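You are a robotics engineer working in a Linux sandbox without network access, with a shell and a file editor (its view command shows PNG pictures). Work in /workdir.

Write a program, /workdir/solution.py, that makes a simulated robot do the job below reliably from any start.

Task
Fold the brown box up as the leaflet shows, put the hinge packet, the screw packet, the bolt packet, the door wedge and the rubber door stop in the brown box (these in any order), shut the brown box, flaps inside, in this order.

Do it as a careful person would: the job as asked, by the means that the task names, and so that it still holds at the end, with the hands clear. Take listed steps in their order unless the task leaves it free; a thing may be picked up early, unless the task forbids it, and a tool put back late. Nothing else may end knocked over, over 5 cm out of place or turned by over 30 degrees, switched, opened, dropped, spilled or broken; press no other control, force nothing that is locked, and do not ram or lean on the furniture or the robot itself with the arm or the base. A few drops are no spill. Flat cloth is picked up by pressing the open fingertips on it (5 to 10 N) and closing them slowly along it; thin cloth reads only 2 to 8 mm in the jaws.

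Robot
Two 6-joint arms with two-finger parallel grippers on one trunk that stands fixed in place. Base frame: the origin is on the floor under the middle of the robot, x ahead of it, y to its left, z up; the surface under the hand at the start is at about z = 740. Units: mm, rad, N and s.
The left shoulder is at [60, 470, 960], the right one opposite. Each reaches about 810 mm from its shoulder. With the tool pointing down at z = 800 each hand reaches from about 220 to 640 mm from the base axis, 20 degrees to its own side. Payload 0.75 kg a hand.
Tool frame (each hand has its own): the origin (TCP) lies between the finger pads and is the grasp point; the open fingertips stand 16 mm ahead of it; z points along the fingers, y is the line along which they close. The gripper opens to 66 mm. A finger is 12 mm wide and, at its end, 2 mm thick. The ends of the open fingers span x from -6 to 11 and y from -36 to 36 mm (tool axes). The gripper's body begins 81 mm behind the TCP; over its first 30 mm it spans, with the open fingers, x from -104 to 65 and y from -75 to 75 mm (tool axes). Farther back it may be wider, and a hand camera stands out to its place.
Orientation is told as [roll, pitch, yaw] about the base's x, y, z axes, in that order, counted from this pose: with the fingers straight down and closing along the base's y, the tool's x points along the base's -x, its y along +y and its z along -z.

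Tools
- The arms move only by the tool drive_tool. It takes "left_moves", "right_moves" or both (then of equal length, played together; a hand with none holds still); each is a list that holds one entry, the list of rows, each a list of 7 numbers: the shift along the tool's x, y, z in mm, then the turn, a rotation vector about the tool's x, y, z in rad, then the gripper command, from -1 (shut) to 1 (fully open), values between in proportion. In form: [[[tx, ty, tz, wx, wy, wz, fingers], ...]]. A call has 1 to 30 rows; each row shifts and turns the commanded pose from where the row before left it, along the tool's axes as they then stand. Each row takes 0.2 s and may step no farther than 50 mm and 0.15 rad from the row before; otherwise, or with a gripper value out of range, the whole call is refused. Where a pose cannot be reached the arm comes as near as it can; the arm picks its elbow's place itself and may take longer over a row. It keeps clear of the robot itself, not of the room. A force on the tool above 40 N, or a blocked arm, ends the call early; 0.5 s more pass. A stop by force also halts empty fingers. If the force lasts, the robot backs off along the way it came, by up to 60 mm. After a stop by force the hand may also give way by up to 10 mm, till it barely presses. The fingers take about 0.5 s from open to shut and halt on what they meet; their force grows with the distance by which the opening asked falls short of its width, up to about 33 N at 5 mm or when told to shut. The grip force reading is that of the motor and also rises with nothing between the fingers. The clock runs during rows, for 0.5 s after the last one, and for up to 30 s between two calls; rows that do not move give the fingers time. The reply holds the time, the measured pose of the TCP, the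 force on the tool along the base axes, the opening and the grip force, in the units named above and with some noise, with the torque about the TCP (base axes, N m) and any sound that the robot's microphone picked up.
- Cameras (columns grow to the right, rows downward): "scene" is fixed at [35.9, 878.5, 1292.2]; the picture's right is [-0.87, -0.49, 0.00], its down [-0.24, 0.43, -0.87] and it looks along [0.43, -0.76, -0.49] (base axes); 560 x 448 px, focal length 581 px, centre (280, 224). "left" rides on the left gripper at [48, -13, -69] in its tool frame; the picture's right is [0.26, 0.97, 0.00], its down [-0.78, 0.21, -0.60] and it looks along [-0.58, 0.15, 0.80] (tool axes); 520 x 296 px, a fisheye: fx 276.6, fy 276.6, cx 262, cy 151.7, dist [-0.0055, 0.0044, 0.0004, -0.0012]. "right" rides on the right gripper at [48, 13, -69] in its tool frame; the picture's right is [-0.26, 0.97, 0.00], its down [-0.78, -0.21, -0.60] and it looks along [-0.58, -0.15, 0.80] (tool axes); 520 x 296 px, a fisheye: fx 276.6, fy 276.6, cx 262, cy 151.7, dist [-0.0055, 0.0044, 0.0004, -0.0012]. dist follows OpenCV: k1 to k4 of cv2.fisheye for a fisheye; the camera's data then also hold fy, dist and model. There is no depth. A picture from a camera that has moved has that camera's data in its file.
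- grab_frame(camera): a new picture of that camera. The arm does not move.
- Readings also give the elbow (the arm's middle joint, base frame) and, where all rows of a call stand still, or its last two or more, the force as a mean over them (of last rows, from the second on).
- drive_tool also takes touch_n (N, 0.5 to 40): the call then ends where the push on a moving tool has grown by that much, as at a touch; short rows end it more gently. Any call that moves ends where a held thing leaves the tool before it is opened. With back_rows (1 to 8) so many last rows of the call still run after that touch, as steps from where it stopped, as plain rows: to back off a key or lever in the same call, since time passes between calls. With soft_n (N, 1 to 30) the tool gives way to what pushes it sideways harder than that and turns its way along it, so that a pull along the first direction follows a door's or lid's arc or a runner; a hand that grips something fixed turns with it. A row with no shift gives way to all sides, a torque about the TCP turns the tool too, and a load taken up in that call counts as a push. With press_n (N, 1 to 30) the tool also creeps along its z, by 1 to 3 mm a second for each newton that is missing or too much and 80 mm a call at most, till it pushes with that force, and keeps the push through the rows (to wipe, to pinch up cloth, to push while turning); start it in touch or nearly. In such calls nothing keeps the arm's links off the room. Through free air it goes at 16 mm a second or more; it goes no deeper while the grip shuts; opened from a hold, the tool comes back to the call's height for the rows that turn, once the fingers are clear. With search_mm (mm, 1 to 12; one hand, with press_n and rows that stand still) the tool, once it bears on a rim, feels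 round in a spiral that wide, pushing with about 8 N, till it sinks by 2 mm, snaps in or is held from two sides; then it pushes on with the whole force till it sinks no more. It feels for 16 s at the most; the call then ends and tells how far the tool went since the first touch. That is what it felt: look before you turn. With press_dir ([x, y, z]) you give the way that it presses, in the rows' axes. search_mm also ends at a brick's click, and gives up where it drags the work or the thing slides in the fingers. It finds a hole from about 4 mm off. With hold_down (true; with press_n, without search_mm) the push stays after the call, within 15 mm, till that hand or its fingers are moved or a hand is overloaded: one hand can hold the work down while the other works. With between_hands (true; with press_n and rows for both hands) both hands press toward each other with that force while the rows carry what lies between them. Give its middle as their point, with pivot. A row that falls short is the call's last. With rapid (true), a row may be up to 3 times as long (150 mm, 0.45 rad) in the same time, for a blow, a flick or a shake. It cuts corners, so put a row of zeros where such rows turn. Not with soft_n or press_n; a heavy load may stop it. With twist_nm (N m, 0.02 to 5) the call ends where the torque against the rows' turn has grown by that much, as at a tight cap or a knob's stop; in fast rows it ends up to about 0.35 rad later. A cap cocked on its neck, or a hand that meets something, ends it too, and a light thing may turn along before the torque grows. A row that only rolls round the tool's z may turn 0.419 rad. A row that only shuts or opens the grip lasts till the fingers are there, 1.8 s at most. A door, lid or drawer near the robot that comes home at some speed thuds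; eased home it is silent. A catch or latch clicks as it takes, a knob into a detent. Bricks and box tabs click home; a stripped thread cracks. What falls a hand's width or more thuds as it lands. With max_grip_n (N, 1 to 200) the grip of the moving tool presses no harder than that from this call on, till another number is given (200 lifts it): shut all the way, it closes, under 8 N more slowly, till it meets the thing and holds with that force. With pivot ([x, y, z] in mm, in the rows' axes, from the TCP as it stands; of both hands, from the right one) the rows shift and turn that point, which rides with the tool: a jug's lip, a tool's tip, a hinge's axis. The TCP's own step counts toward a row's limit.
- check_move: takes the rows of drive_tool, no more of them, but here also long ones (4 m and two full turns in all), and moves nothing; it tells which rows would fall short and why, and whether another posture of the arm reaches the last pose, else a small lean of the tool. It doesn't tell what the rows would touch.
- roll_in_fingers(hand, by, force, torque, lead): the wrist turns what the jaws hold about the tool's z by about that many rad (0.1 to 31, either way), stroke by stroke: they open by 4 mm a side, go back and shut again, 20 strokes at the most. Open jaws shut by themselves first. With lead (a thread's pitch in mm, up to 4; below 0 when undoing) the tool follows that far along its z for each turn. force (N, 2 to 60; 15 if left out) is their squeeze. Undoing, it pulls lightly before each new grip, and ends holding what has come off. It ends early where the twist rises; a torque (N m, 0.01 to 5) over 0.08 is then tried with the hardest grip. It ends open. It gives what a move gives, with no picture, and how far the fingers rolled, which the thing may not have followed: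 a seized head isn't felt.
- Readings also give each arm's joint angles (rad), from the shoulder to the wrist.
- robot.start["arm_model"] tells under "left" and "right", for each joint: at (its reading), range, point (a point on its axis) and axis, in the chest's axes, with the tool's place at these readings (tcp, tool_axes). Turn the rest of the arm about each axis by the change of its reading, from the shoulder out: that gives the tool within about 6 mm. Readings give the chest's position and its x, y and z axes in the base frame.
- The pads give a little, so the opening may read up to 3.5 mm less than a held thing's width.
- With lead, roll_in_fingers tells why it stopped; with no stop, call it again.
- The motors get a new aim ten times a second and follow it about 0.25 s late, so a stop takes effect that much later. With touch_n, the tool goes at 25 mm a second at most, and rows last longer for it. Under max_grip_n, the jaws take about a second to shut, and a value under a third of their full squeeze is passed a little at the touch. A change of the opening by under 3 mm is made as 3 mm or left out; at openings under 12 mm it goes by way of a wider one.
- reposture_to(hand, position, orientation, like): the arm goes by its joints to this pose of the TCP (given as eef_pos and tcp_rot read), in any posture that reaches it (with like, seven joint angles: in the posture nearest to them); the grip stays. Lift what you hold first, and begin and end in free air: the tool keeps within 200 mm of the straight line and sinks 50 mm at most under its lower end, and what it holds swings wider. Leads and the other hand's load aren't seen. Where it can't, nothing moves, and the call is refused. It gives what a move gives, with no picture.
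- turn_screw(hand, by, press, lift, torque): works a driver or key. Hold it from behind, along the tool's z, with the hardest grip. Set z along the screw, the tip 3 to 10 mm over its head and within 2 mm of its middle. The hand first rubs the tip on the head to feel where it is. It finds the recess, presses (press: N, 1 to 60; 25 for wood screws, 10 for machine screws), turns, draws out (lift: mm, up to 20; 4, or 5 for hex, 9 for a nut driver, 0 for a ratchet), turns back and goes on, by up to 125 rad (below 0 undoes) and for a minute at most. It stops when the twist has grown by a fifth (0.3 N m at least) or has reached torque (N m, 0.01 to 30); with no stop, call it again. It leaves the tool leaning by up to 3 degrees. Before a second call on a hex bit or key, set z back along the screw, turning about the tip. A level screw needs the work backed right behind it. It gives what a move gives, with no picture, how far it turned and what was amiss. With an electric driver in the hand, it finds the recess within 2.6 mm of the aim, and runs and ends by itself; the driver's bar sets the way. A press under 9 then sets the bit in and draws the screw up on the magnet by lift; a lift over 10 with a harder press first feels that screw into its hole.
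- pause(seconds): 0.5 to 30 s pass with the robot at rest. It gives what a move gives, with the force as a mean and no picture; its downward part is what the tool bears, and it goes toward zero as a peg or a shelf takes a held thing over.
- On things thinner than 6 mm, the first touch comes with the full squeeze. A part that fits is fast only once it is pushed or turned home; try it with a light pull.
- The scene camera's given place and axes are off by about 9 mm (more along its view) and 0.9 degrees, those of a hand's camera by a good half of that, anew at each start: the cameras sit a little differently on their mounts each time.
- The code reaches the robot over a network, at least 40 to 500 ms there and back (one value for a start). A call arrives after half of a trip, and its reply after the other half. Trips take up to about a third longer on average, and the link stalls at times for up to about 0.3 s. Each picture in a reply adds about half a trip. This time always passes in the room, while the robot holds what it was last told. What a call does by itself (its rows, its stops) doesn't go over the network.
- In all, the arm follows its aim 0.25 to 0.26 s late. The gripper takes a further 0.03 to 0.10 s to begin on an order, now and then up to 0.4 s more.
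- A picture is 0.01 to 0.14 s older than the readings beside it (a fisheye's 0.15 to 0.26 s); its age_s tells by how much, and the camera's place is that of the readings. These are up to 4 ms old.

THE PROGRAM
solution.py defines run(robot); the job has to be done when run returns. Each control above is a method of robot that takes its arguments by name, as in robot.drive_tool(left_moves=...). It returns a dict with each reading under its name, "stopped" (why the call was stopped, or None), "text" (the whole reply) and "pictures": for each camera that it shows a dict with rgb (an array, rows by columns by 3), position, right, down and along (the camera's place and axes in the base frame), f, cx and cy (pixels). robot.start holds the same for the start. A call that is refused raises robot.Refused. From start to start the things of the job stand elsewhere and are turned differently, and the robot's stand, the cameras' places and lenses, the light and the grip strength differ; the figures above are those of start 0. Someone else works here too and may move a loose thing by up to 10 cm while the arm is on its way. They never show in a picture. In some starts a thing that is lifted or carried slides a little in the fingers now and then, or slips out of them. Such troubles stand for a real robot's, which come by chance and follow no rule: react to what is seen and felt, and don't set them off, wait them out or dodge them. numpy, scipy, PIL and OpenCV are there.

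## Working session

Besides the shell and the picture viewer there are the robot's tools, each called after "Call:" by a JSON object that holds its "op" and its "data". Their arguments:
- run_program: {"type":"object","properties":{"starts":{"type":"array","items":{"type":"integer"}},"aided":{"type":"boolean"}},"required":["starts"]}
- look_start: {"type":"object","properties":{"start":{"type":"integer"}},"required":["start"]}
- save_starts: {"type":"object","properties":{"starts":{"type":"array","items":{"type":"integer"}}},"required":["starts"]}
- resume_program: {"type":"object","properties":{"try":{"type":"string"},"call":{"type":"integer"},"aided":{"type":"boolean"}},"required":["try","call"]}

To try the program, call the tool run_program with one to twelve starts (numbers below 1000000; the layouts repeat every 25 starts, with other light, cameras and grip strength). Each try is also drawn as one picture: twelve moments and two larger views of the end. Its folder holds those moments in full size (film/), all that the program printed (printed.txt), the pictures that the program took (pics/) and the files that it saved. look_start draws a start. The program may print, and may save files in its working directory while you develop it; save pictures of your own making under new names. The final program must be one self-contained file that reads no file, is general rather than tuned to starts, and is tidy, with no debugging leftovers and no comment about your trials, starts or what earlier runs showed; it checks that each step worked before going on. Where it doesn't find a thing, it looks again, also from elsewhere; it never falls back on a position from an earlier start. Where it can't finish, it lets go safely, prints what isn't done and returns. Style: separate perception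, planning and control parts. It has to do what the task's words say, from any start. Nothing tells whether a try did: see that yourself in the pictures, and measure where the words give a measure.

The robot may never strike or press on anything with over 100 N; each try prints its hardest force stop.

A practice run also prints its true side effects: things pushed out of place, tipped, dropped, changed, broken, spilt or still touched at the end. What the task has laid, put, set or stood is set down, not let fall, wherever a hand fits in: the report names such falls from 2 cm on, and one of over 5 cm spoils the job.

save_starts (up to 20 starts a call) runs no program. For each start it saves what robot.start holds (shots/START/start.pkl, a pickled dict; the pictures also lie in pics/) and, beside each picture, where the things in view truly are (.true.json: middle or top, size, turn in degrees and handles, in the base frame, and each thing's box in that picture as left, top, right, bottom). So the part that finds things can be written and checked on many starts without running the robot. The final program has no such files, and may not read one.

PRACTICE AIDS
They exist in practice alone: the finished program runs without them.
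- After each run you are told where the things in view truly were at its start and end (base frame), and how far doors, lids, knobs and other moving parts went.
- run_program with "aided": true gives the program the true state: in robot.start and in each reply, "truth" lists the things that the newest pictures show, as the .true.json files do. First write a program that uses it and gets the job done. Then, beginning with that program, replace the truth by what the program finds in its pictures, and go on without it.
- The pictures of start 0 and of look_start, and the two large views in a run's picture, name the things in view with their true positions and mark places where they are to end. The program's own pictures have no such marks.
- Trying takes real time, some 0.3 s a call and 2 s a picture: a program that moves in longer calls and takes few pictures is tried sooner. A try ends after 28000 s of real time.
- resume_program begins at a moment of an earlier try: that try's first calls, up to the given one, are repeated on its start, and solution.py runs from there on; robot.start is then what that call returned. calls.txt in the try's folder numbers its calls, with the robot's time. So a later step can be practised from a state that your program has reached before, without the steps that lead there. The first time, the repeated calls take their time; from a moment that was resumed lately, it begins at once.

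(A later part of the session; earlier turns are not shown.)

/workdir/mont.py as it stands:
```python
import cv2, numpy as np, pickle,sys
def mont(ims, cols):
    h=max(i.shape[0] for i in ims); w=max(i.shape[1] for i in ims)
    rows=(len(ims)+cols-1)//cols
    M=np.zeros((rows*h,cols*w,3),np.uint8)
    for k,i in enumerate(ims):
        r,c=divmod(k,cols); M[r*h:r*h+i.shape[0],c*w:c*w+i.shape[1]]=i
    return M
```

View /workdir/v/s0.png

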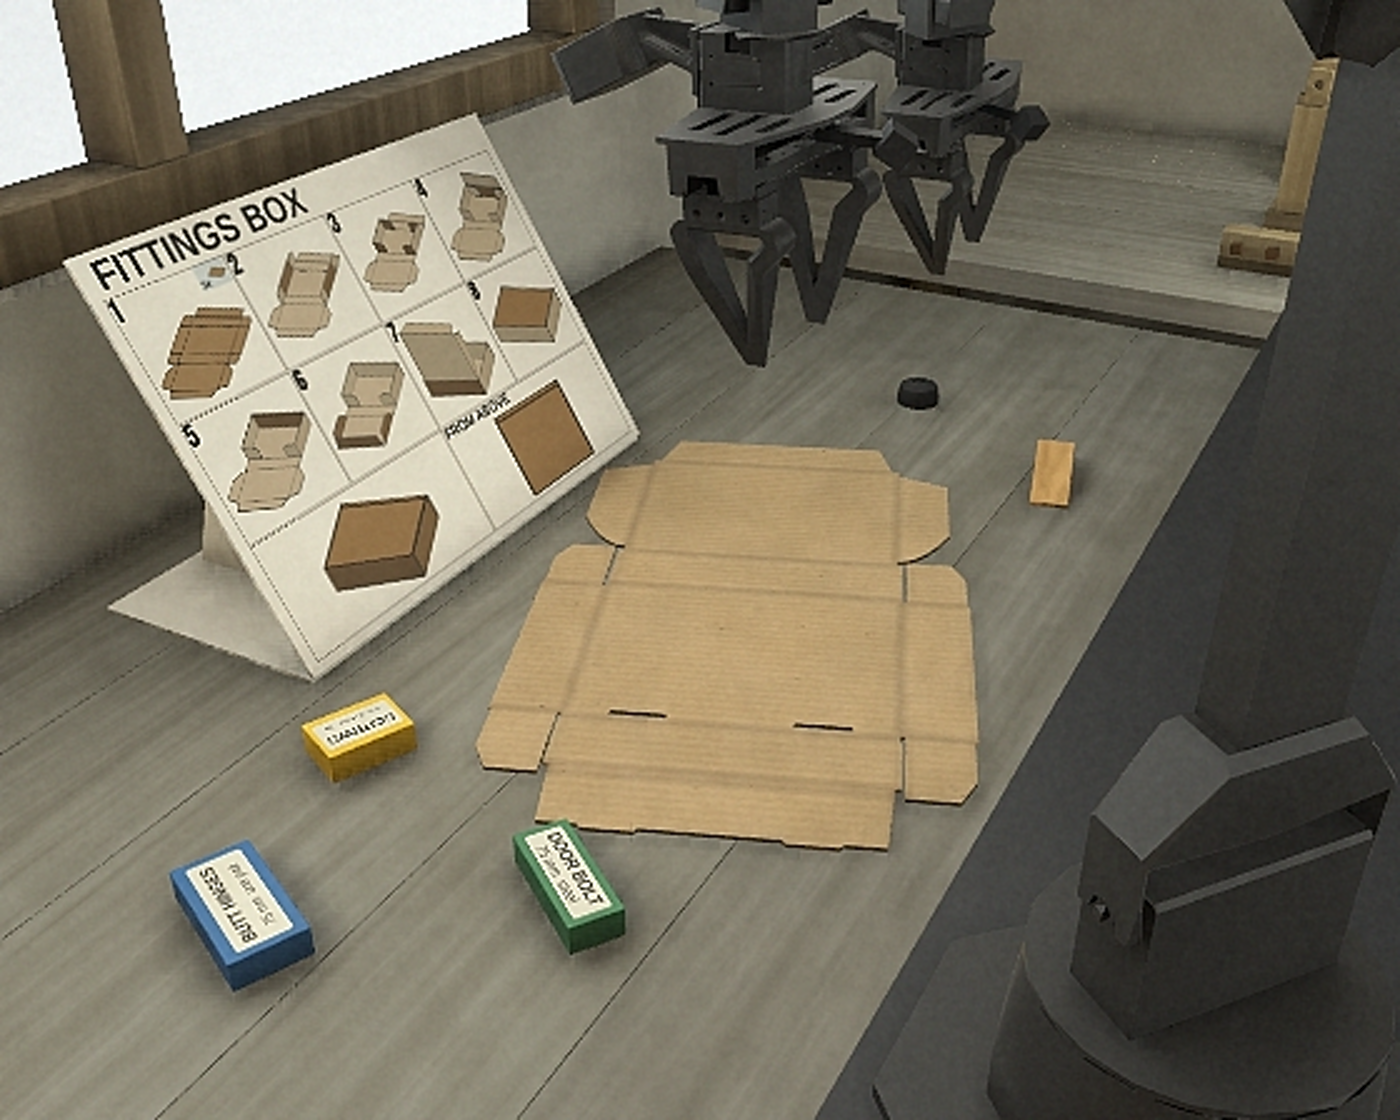

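View /workdir/v/m0.png

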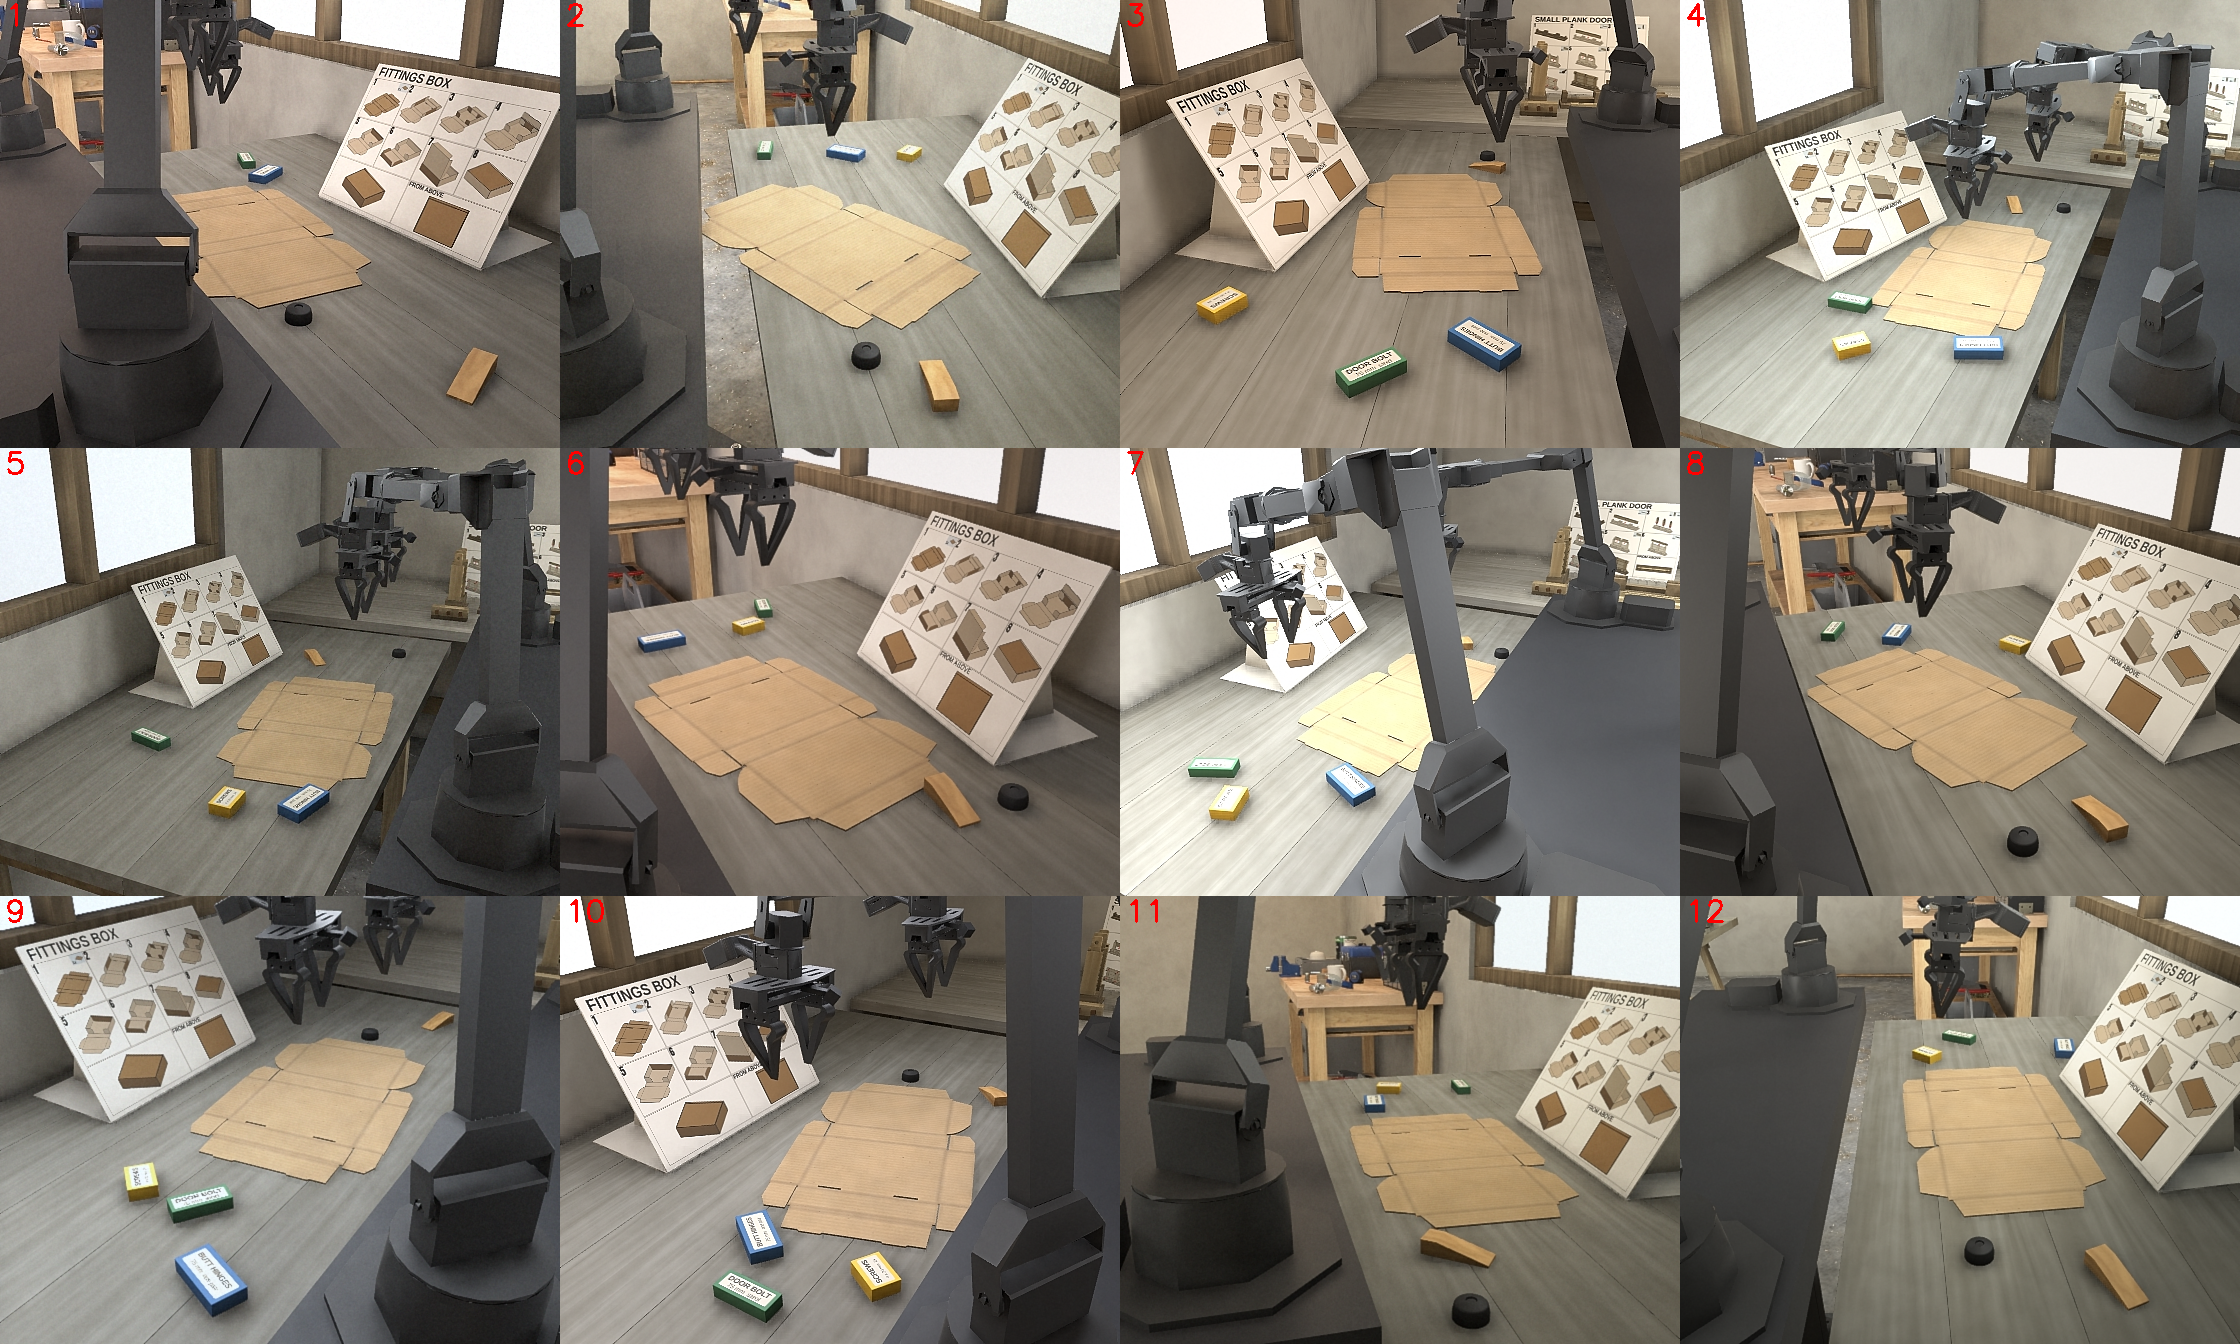

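View /workdir/v/m1.png

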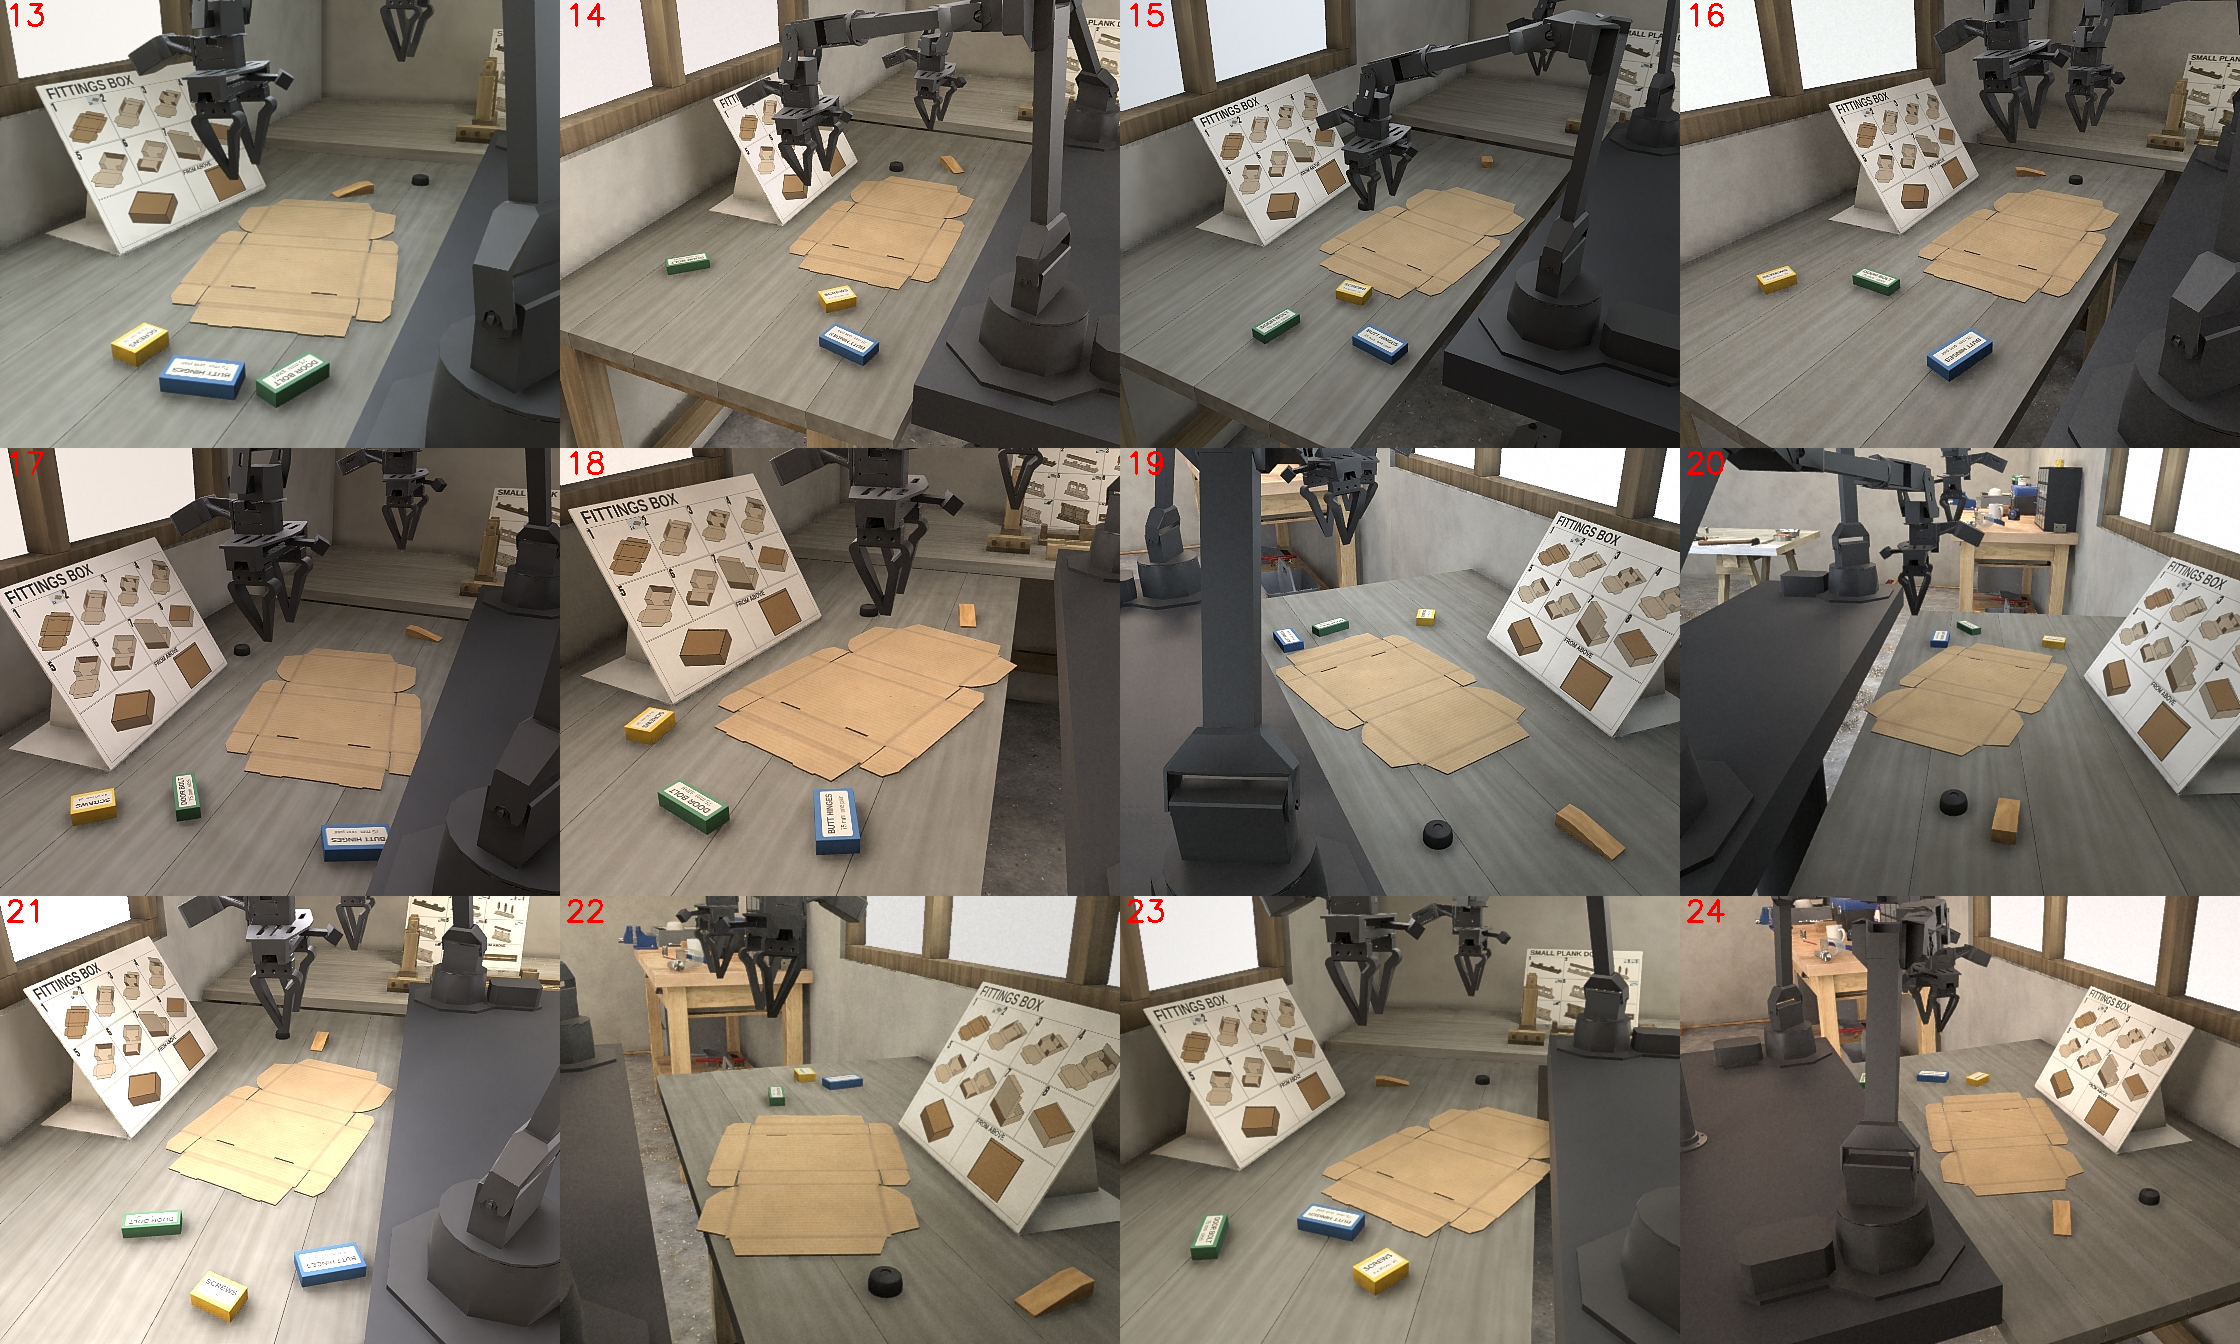

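```bash
cd /workdir; python3 - <<'E'
import json, numpy as np,pickle
np.set_printoptions(precision=1,suppress=True)
from collections import defaultdict
acc=defaultdict(list)
for s in range(25):
    T={}
    for c in ['scene','left','right']:
        for t in json.load(open(f'/workdir/shots/{s}/pics/000_{c}.true.json'))['things']: T[t['name']]=t
    b=T['brown box']; a=np.radians(b['yaw']); R=np.array([[np.cos(a),np.sin(a),0],[-np.sin(a),np.cos(a),0],[0,0,1]]); c=np.array(b['centre'])
    for n,t in T.items():
        if 'pivot' in t:
            acc[n].append(np.r_[R@(np.array(t['centre'])-c),R@(np.array(t['pivot'])-c),R@np.array(t['axis']),R@(np.array(t.get('handles',[t['centre']])[0])-c), t['shut_open']])
    d=pickle.load(open(f'shots/{s}/start.pkl','rb'))
    print(s,b['foot_top_z'],d['chest position'],d['left_eef_pos'],d['right_eef_pos'],d['pictures']['scene']['position'],d['pictures']['scene']['f'],d['pictures']['left']['f'], [n for n in T if 'brown' not in n][5:])
for n,v in acc.items(): print(n,len(v),np.mean(v,0))
E
```

```text
0 [740.0, 743.0] [0.0, 0.0, 960.1] [331.0, 255.7, 1036.3] [349.0, -39.5, 989.0] [  35.9  878.5 1292.2] 581.1 276.6 []
1 [740.0, 743.0] [-0.0, 0.2, 960.1] [421.8, 212.1, 964.4] [278.3, -77.4, 1062.4] [ -46.6 -921.6 1187.6] 615.4 276.6 []
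2 [740.0, 743.0] [0.1, -0.1, 960.1] [279.5, 76.0, 1057.9] [369.1, -194.0, 998.6] [ 214.  -946.8 1245.2] 570.8 276.6 []
3 [740.0, 743.0] [-0.0, -0.1, 960.0] [360.7, 211.5, 992.3] [400.8, -112.3, 965.0] [ 351.8  930.8 1181. ] 555.2 276.6 []
4 [740.0, 743.0] [0.2, 0.1, 959.8] [392.3, 292.9, 990.4] [348.8, -41.9, 998.3] [  86.6 1186.7 1361.8] 615.4 276.6 []
5 [740.0, 743.0] [0.0, 0.1, 959.9] [312.6, 165.7, 1039.3] [338.5, -100.8, 1032.8] [  56.1 1163.7 1304.7] 615.4 276.6 []
6 [740.0, 743.0] [0.1, -0.0, 959.9] [352.0, 226.8, 1062.3] [332.3, -118.3, 1039.9] [  59.6 -797.1 1212.6] 615.4 276.6 []
7 [740.0, 743.0] [-0.0, 0.1, 960.0] [454.1, 283.7, 977.7] [336.8, -102.1, 989.1] [ -42.6  813.8 1284.4] 480.2 276.6 []
8 [740.0, 743.0] [-0.2, 0.1, 959.9] [337.2, 247.1, 1028.1] [334.6, -110.8, 987.8] [ 117.1 -799.8 1231.5] 573.1 276.6 []
9 [740.0, 743.0] [0.1, -0.1, 960.0] [359.1, 212.8, 977.9] [349.4, -36.3, 981.6] [   2.6  834.8 1213.6] 594.9 276.6 []
10 [740.0, 743.0] [-0.1, -0.0, 959.9] [408.2, 270.6, 990.7] [349.3, -42.9, 1017.9] [  19.7  816.6 1251.5] 590.8 276.6 []
11 [740.0, 743.0] [-0.1, -0.0, 960.1] [382.5, 277.6, 1031.2] [328.1, -130.0, 1021.1] [ 106.5 -981.5 1099.9] 606.5 276.6 []
12 [740.0, 743.0] [-0.0, -0.1, 960.0] [372.9, 187.7, 1010.4] [345.5, -67.9, 988.4] [ 286.1 -851.6 1227.9] 539.9 276.6 []
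13 [740.0, 743.0] [-0.1, -0.0, 959.9] [380.6, 251.2, 968.9] [278.1, -77.4, 1060.2] [  72.3  853.6 1142.2] 615.4 276.6 []
14 [740.0, 743.0] [-0.0, -0.2, 960.0] [421.0, 372.8, 996.0] [349.7, -35.3, 969.1] [  27.9 1171.1 1361.1] 615.4 276.6 []
15 [740.0, 743.0] [-0.0, -0.0, 960.0] [379.0, 435.9, 967.3] [409.4, -561.2, 973.0] [ -88.9 1241.6 1395.3] 615.4 276.6 ['oak peg', 'end rail']
16 [740.0, 743.0] [-0.1, 0.0, 959.9] [347.8, 231.6, 1034.5] [341.5, -85.0, 982.1] [  83.7  833.1 1187.5] 481.5 276.6 []
17 [740.0, 743.0] [-0.0, -0.1, 960.0] [348.7, 316.2, 1009.8] [281.8, -64.4, 1043.5] [  92.4  872.5 1213. ] 546.6 276.6 []
18 [740.0, 743.0] [-0.2, 0.1, 959.9] [373.0, 249.9, 983.6] [278.7, -75.9, 1032.1] [ 253.2  833.1 1154.9] 615.4 276.6 []
19 [740.0, 743.0] [0.0, -0.0, 960.1] [419.6, 260.9, 1026.4] [280.1, -68.7, 1069.1] [  35.7 -865.6 1267.6] 580.5 276.6 []
20 [740.0, 743.0] [-0.0, 0.1, 960.1] [338.2, 246.6, 1052.1] [286.8, -9.8, 942.1] [ 381.6 -831.8 1161.9] 483.5 276.6 []
21 [740.0, 743.0] [-0.0, 0.1, 960.0] [315.9, 311.1, 1049.2] [284.3, -48.4, 1062.1] [ 182.6  900.6 1260.6] 522.6 276.6 []
22 [740.0, 743.0] [0.1, 0.1, 960.0] [337.5, 246.9, 1031.9] [339.0, -95.6, 1022.8] [ 161.2 -840.3 1136.5] 615.4 276.6 []
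23 [740.0, 743.0] [-0.0, -0.0, 959.8] [412.4, 321.6, 1055.8] [340.1, -92.8, 1030.6] [ 231.4  916.1 1158.9] 544.3 276.6 []
24 [740.0, 743.0] [-0.0, -0.1, 960.1] [312.8, 165.9, 1049.0] [278.4, -75.3, 1038.7] [ -103.1 -1163.1  1356.7] 615.4 276.6 []
brown box right back ear 19 [130.4 105.3   0.  131.4  78.4   0.    1.    0.    0.  126.  125.9   0.
  90.    0. ]
brown box right lid wing 22 [120.4 209.5   0.  101.8 206.5   0.    0.   -1.    0.  133.9 220.6   0.
  90.    0. ]
brown box lid 21 [ -0.2 206.4   0.   -0.1 129.6   0.    1.   -0.    0.   -0.2 206.4   0.
  90.    0. ]
brown box back wall 23 [ -0.1 105.8   0.   -0.2  81.6   0.    1.    0.    0.   -0.1 105.8   0.
  90.    0. ]
brown box right side 18 [130.8   0.2   0.  106.5   0.2   0.   -0.   -1.    0.  130.8   0.2   0.
  90.    0. ]
brown box wall top 24 [   0.1 -133.     0.     0.1 -129.6    0.    -1.    -0.     0.     0.1
 -133.     0.    90.     0. ]
brown box front wall 22 [   0.1 -105.7    0.     0.1  -81.6    0.    -1.    -0.     0.     0.1
 -105.7    0.    90.     0. ]
brown box inner wall 21 [   0.1 -159.9    0.     0.  -136.3    0.    -1.    -0.     0.     0.1
 -175.6    0.    90.     0. ]
brown box lid flap 14 [ -0.2 302.5   0.   -0.1 282.7   0.    1.    0.    0.   -0.2 314.7   0.
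  90.    0. ]
brown box left front ear 8 [-130.5 -107.4    0.  -131.   -78.1    0.    -1.    -0.     0.  -120.8
 -130.2    0.    90.     0. ]
brown box right front ear 13 [ 130.5 -107.4    0.   131.4  -78.1    0.    -1.     0.     0.   126.3
 -130.1    0.    90.     0. ]
brown box left side 6 [-130.8    0.1    0.  -106.6    0.1    0.    -0.     1.     0.  -130.8
    0.1    0.    90.     0. ]
brown box left back ear 5 [-130.5  105.1    0.  -131.4   78.3    0.     1.     0.     0.  -120.9
  125.7    0.    90.     0. ]
brown box left lid wing 5 [-120.7  209.4    0.  -102.1  206.2    0.    -0.     1.     0.  -134.4
  220.2    0.    90.     0. ]
```

```bash
cd /workdir; mkdir -p dev; cat > dev/base0.py <<'E'
import numpy as np, cv2, pickle, time, os, json
from scipy.spatial.transform import Rotation as Rot
np.set_printoptions(precision=2,suppress=True,linewidth=200)
R0=np.diag([-1.,1,-1])
def rpy2R(r): return Rot.from_euler('xyz',r).as_matrix()@R0
def R2rpy(R): return Rot.from_matrix(R@R0).as_euler('xyz')
def pose(o,h): return np.array(o[h+'_eef_pos'],float), rpy2R(o[h+'_tcp_rot'])
def rows_to(p0,Ra,p1,Rb,g,step=40,rstep=0.14):
    rv=Rot.from_matrix(Ra.T@Rb).as_rotvec(); d=np.array(p1,float)-p0
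    n=max(1,int(np.ceil(max(np.linalg.norm(d)/step,np.linalg.norm(rv)/rstep))))
    rows=[];R=Ra
    for i in range(n):
        rows.append([*map(float,R.T@d/n),*map(float,rv/n),g]); R=R@Rot.from_rotvec(rv/n).as_matrix()
    return rows
E
cat > dev/e1.py <<'E'
def run(robot):
    print(os.getcwd(), os.listdir('.'))
    o=robot.start
    print([m for m in dir(robot) if not m.startswith('_')])
    def go(h,p,rpy,g=1.0):
        nonlocal o
        p0,Ra=pose(o,h)
        rows=rows_to(p0,Ra,p,rpy2R(rpy),g)
        t=time.time()
        o=robot.drive_tool(**{h+'_moves':[rows]})
        print('cmd',p,rpy,'got',o[h+'_eef_pos'],o[h+'_tcp_rot'],o[h+'_contact_force'],o['stopped'],o['t'],list(o['pictures']),time.time()-t)
    def snap(c):
        t=time.time(); r=robot.grab_frame(camera=c); print('snap',time.time()-t, list(r.keys()))
    go('right',[330,-300,1000],[0,0,0]); print(o['text'])
    for k in range(3):
        o=robot.drive_tool(right_moves=[[[0,0,0,0,0,0,1]]]); print(o['right_eef_pos'],o['right_tcp_rot'],o['t'])
    go('left',[480,130,1000],[0,-0.3,0]); snap('left')
    go('left',[560,130,980],[0,-0.4,0]); snap('left')
    go('left',[620,180,960],[0,-0.5,0]); snap('left')
    go('left',[620,60,960],[0,-0.5,0]); snap('left')
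    go('left',[400,130,1000],[0,0.6,0]); snap('left'); snap('scene')
    go('left',[400,130,900],[0,0.6,0]); snap('left')
    go('left',[400,250,900],[0,0.6,0]); snap('left')
    go('left',[440,0,900],[0,0.6,0]); snap('left')
E
cat dev/base0.py dev/e1.py > solution.py
```

```text
(no output)
```

Call:
{"op": "run_program", "data": {"starts": [0], "aided": true}}

```text
start 0: the program ran to its end; ended at 27 s after 21 calls; force stops 0; side effects: none; picture: runs/003_start0/film.png
truly, at the start (base frame, mm): brown box middle [407.0, 149.0, 741.0], turned -158.0 degrees; hinge packet middle [522.0, 496.0, 749.0], turned -24.0 degrees; brown box inside top [408.0, 147.0, 743.0], turned -158.0 degrees; screw packet middle [566.0, 350.0, 750.0], turned 66.0 degrees; bolt packet middle [383.0, 396.0, 749.0], turned 146.0 degrees; door wedge middle [301.0, -199.0, 750.0], turned 104.0 degrees; rubber door stop middle [459.0, -302.0, 750.0], turned -62.0 degrees; brown box right back ear middle [325.0, 3.0, 741.0], turned to 0.0 degrees (shut 90.0, open 0.0); brown box right lid wing middle [373.0, -90.0, 741.0], turned to 0.0 degrees (shut 90.0, open 0.0); brown box lid middle [484.0, -43.0, 741.0], turned to 0.0 degrees (shut 90.0, open 0.0); brown box back wall middle [446.0, 50.0, 741.0], turned to -0.0 degrees (shut 90.0, open 0.0); brown box right side middle [286.0, 100.0, 741.0], turned to 0.0 degrees (shut 90.0, open 0.0); brown box wall top middle [358.0, 272.0, 741.0], turned to -0.0 degrees (shut 90.0, open 0.0); brown box front wall middle [368.0, 247.0, 741.0], turned to -0.0 degrees (shut 90.0, open 0.0); brown box inner wall middle [348.0, 297.0, 741.0], turned to -0.0 degrees (shut 90.0, open 0.0); brown box lid flap middle [519.0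, -132.0, 741.0], turned to 0.0 degrees (shut 90.0, open 0.0)
truly, at the end (base frame, mm): brown box middle [407.0, 149.0, 741.0], turned -158.0 degrees; hinge packet middle [522.0, 496.0, 749.0], turned -24.0 degrees; brown box inside top [408.0, 147.0, 743.0], turned -158.0 degrees; screw packet middle [566.0, 350.0, 750.0], turned 66.0 degrees; bolt packet middle [383.0, 396.0, 749.0], turned 146.0 degrees; door wedge middle [301.0, -199.0, 750.0], turned 104.0 degrees; rubber door stop middle [459.0, -302.0, 750.0], turned -62.0 degrees; brown box back wall middle [446.0, 50.0, 741.0], turned to -0.0 degrees (shut 90.0, open 0.0); brown box left side middle [529.0, 197.0, 741.0], turned to 0.0 degrees (shut 90.0, open 0.0); brown box right side middle [286.0, 100.0, 741.0], turned to 0.0 degrees (shut 90.0, open 0.0); brown box front wall middle [368.0, 247.0, 741.0], turned to -0.0 degrees (shut 90.0, open 0.0); brown box left back ear middle [567.0, 99.0, 741.0], turned to 0.0 degrees (shut 90.0, open 0.0); brown box right back ear middle [325.0, 3.0, 741.0], turned to 0.0 degrees (shut 90.0, open 0.0); brown box lid middle [484.0, -43.0, 741.0], turned to 0.0 degrees (shut 90.0, open 0.0); brown box wall top middle [358.0, 272.0, 741.0], turned to -0.0 degrees (shut 90.0, open 0.0); brown box left front ear middle [489.0, 297.0, 741.0], turned to -0.0 degrees (shut 90.0, open 0.0)
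truly, parts that move: brown box right back ear turns from 90 (shut) to 0 (open) degrees: 0 at the start, 0 to 0 on the way, 0 at the end; brown box right lid wing turns from 90 (shut) to 0 (open) degrees: 0 at the start, 0 to 0 on the way, 0 at the end; brown box lid turns from 90 (shut) to 0 (open) degrees: 0 at the start, 0 to 0 on the way, 0 at the end; brown box back wall turns from 90 (shut) to 0 (open) degrees: -0 at the start, -0 to -0 on the way, -0 at the end; brown box right side turns from 90 (shut) to 0 (open) degrees: 0 at the start, 0 to 0 on the way, 0 at the end; brown box wall top turns from 90 (shut) to 0 (open) degrees: -0 at the start, -0 to -0 on the way, -0 at the end; brown box front wall turns from 90 (shut) to 0 (open) degrees: -0 at the start, -0 to -0 on the way, -0 at the end; brown box inner wall turns from 90 (shut) to 0 (open) degrees: -0 at the start, -0 to -0 on the way, -0 at the end
, 0.6]
left_moment: [0.03, 0.07, -0.05]
left_width: 66.0
left_finger_force: 0.0
left_joint angles: [0.67, -0.03, 0.0, 1.688, -0.002, 1.504, 0.665]
left_elbow: [98.9, 439.2, 1261.8]
right_eef_pos: [330.3, -297.9, 998.9]
right_tcp_rot: [0.005, 0.002, -0.005]
right_contact_force: [4.4, 3.1, 0.7]
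right_moment: [-0.05, 0.05, -0.06]
right_width: 66.0
right_finger_force: 0.1
right_joint angles: [0.564, -0.105, 0.0, 1.897, 0.007, 1.349, 0.565]
right_elbow: [82.9, -455.0, 1265.0]
right joints allow a turn about the tool's z of: [2.443, -3.491]
chest position: [0.0, 0.0, 960.1]
chest axes: [[1.0, 0.0, 0.0], [0.0, 1.0, 0.0], [0.0, 0.0, 1.0]]
[329.6, -298.0, 998.5] [0.005, 0.004, -0.004] 3.4
[329.5, -298.1, 998.5] [0.005, 0.004, -0.004] 4.6
[329.5, -298.2, 998.4] [0.005, 0.004, -0.004] 5.8
cmd [480, 130, 1000] [0, -0.3, 0] got [479.1, 133.7, 998.7] [0.005, -0.287, 0.0] [-5.7, 5.9, -2.3] None 7.8 [] 2.407804489135742
snap 2.255580425262451 ['stopped', 'text', 'taken', 'truth', 'pictures']
cmd [560, 130, 980] [0, -0.4, 0] got [558.7, 125.4, 980.7] [-0.007, -0.402, 0.003] [-10.0, 8.4, -3.2] None 10.1 [] 1.4280266761779785
snap 2.2790939807891846 ['stopped', 'text', 'taken', 'truth', 'pictures']
cmd [620, 180, 960] [0, -0.5, 0] got [623.6, 179.9, 966.5] [-0.007, -0.506, 0.007] [-1.3, 1.7, 1.2] None 12.5 [] 1.6361770629882812
snap 2.7578911781311035 ['stopped', 'text', 'taken', 'truth', 'pictures']
cmd [620, 60, 960] [0, -0.5, 0] got [619.8, 125.0, 949.0] [0.012, -0.485, -0.004] [-1.4, 1.4, -1.3] None 14.9 [] 1.8644182682037354
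snap 1.8763906955718994 ['stopped', 'text', 'taken', 'truth', 'pictures']
cmd [400, 130, 1000] [0, 0.6, 0] got [593.6, 126.9, 959.2] [0.003, -0.364, 0.004] [-1.0, 0.6, -0.6] None 17.0 [] 1.387132167816162
snap 2.035799980163574 ['stopped', 'text', 'taken', 'truth', 'pictures']
snap 1.532308578491211 ['stopped', 'text', 'taken', 'truth', 'pictures']
cmd [400, 130, 900] [0, 0.6, 0] got [402.3, 132.2, 891.5] [0.01, 0.592, -0.002] [10.4, -9.5, -1.6] None 20.8 [] 1.8487255573272705
snap 1.977651596069336 ['stopped', 'text', 'taken', 'truth', 'pictures']
cmd [400, 250, 900] [0, 0.6, 0] got [397.1, 246.8, 903.5] [-0.003, 0.607, -0.002] [8.3, -4.4, -1.8] None 23.1 [] 1.4651141166687012
snap 2.0259838104248047 ['stopped', 'text', 'taken', 'truth', 'pictures']
cmd [440, 0, 900] [0, 0.6, 0] got [422.1, 109.3, 906.5] [-0.003, 0.593, -0.003] [-0.7, 1.4, 0.2] None 25.9 [] 2.0459976196289062
snap 2.080009698867798 ['stopped', 'text', 'taken', 'truth', 'pictures']
```

```bash
cd /workdir; ls -R runs/003_start0 | head -80; head -30 runs/003_start0/printed.txt; cat runs/003_start0/calls.txt | cut -c1-400
```

```text
runs/003_start0:
calls.txt
film
film.png
pics
printed.txt
solution.py

runs/003_start0/film:
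00_0s.png
01_6s.png
02_6s.png
03_12s.png
04_12s.png
05_18s.png
06_18s.png
07_18s.png
08_18s.png
09_24s.png
10_24s.png
11_27s.png

runs/003_start0/pics:
000_left.json
000_left.png
000_right.json
000_right.png
000_scene.json
000_scene.png
007_left.json
007_left.png
009_left.json
009_left.png
012_left.json
012_left.png
014_left.json
014_left.png
016_left.json
016_left.png
018_scene.json
018_scene.png
020_left.json
020_left.png
022_left.json
022_left.png
025_left.json
025_left.png
/workdir/runs/003_start0 ['.link', 'solution.py', 'printed.txt', 'pics']
['Refused', 'start']
cmd [330, -300, 1000] [0, 0, 0] got [330.3, -297.9, 998.9] [0.005, 0.002, -0.005] [4.4, 3.1, 0.7] None 2.2 [] 2.065631866455078
t: 2.2
left_eef_pos: [331.0, 255.8, 1036.2]
left_tcp_rot: [0.014, 0.014, -0.003]
left_contact_force: [0.8, -0.1, 0.6]
left_moment: [0.03, 0.07, -0.05]
left_width: 66.0
left_finger_force: 0.0
left_joint angles: [0.67, -0.03, 0.0, 1.688, -0.002, 1.504, 0.665]
left_elbow: [98.9, 439.2, 1261.8]
right_eef_pos: [330.3, -297.9, 998.9]
right_tcp_rot: [0.005, 0.002, -0.005]
right_contact_force: [4.4, 3.1, 0.7]
right_moment: [-0.05, 0.05, -0.06]
right_width: 66.0
right_finger_force: 0.1
right_joint angles: [0.564, -0.105, 0.0, 1.897, 0.007, 1.349, 0.565]
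right_elbow: [82.9, -455.0, 1265.0]
right joints allow a turn about the tool's z of: [2.443, -3.491]
chest position: [0.0, 0.0, 960.1]
chest axes: [[1.0, 0.0, 0.0], [0.0, 1.0, 0.0], [0.0, 0.0, 1.0]]
[329.6, -298.0, 998.5] [0.005, 0.004, -0.004] 3.4
[329.5, -298.1, 998.5] [0.005, 0.004, -0.004] 4.6
[329.5, -298.2, 998.4] [0.005, 0.004, -0.004] 5.8
cmd [480, 130, 1000] [0, -0.3, 0] got [479.1, 133.7, 998.7] [0.005, -0.287, 0.0] [-5.7, 5.9, -2.3] None 7.8 [] 2.407804489135742
snap 2.255580425262451 ['stopped', 'text', 'taken', 'truth', 'pictures']
cmd [560, 130, 980] [0, -0.4, 0] got [558.7, 125.4, 980.7] [-0.007, -0.402, 0.003] [-10.0, 8.4, -3.2] None 10.1 [] 1.4280266761779785
snap 2.2790939807891846 ['stopped', 'text', 'taken', 'truth', 'pictures']
1 2.2 s drive_tool
2 3.4 s drive_tool
3 4.6 s drive_tool
4 5.8 s drive_tool
5 7.8 s drive_tool
6 8.3 s grab_frame
7 10.1 s drive_tool
8 10.7 s grab_frame
9 12.5 s drive_tool
10 12.9 s grab_frame
11 14.9 s drive_tool
12 15.4 s grab_frame
13 17.0 s drive_tool
14 17.5 s grab_frame
15 18.2 s grab_frame
16 20.8 s drive_tool
17 21.2 s grab_frame
18 23.1 s drive_tool
19 23.6 s grab_frame
20 25.9 s drive_tool
21 26.4 s grab_frame
```

View /workdir/runs/003_start0/film.png

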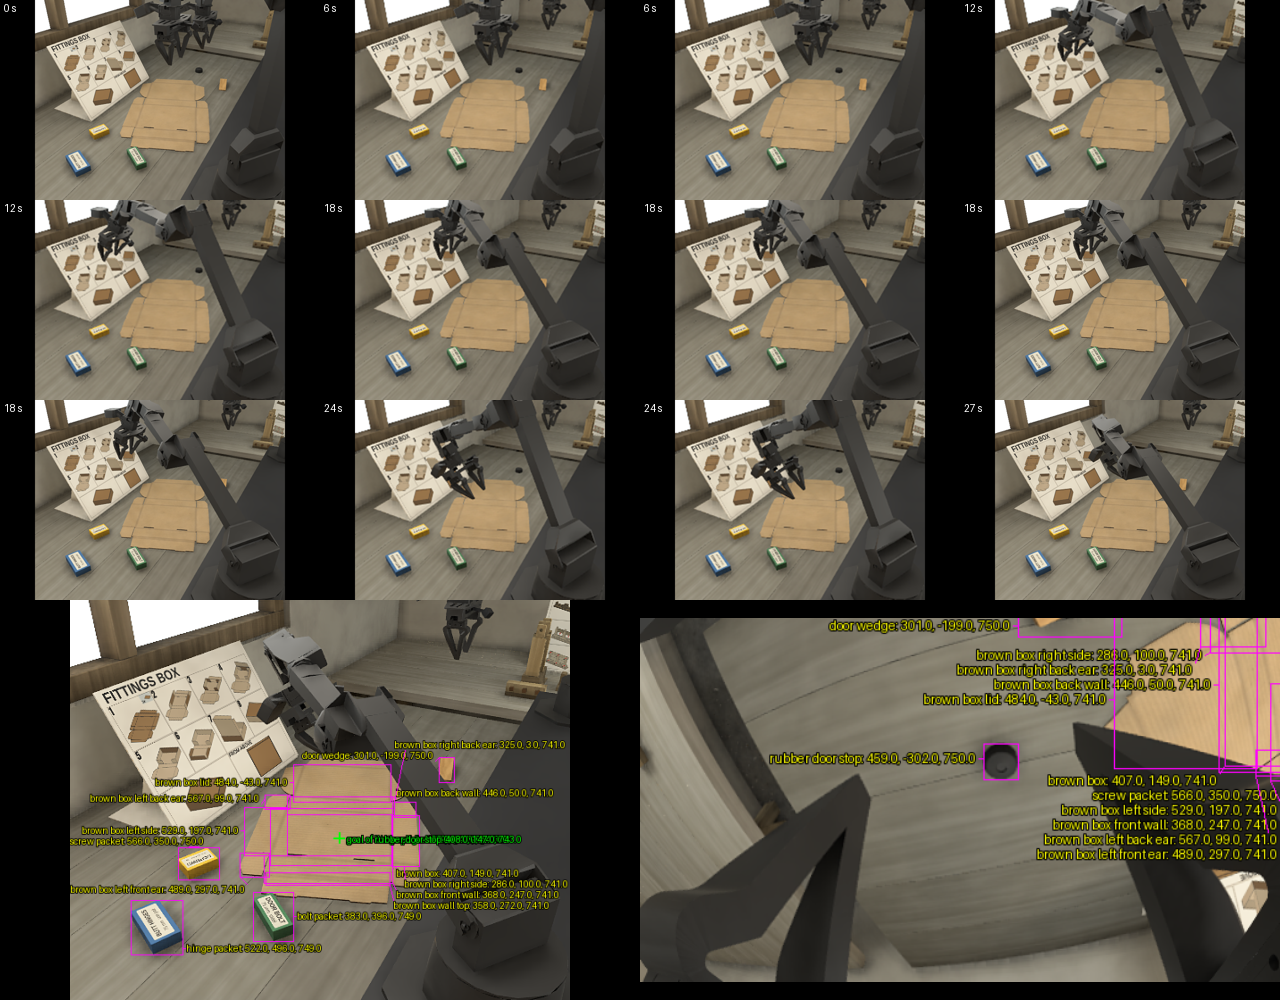

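```bash
cd /workdir; python3 -c "
from mont import *
ims=[cv2.resize(cv2.imread(f'runs/003_start0/pics/{n}_left.png')[::-1,::-1],None,fx=2,fy=2,interpolation=cv2.INTER_CUBIC) for n in ['007','009','012','014','020','022']]
cv2.imwrite('v/a.png',mont(ims,2))
"
```

```text
(no output)
```

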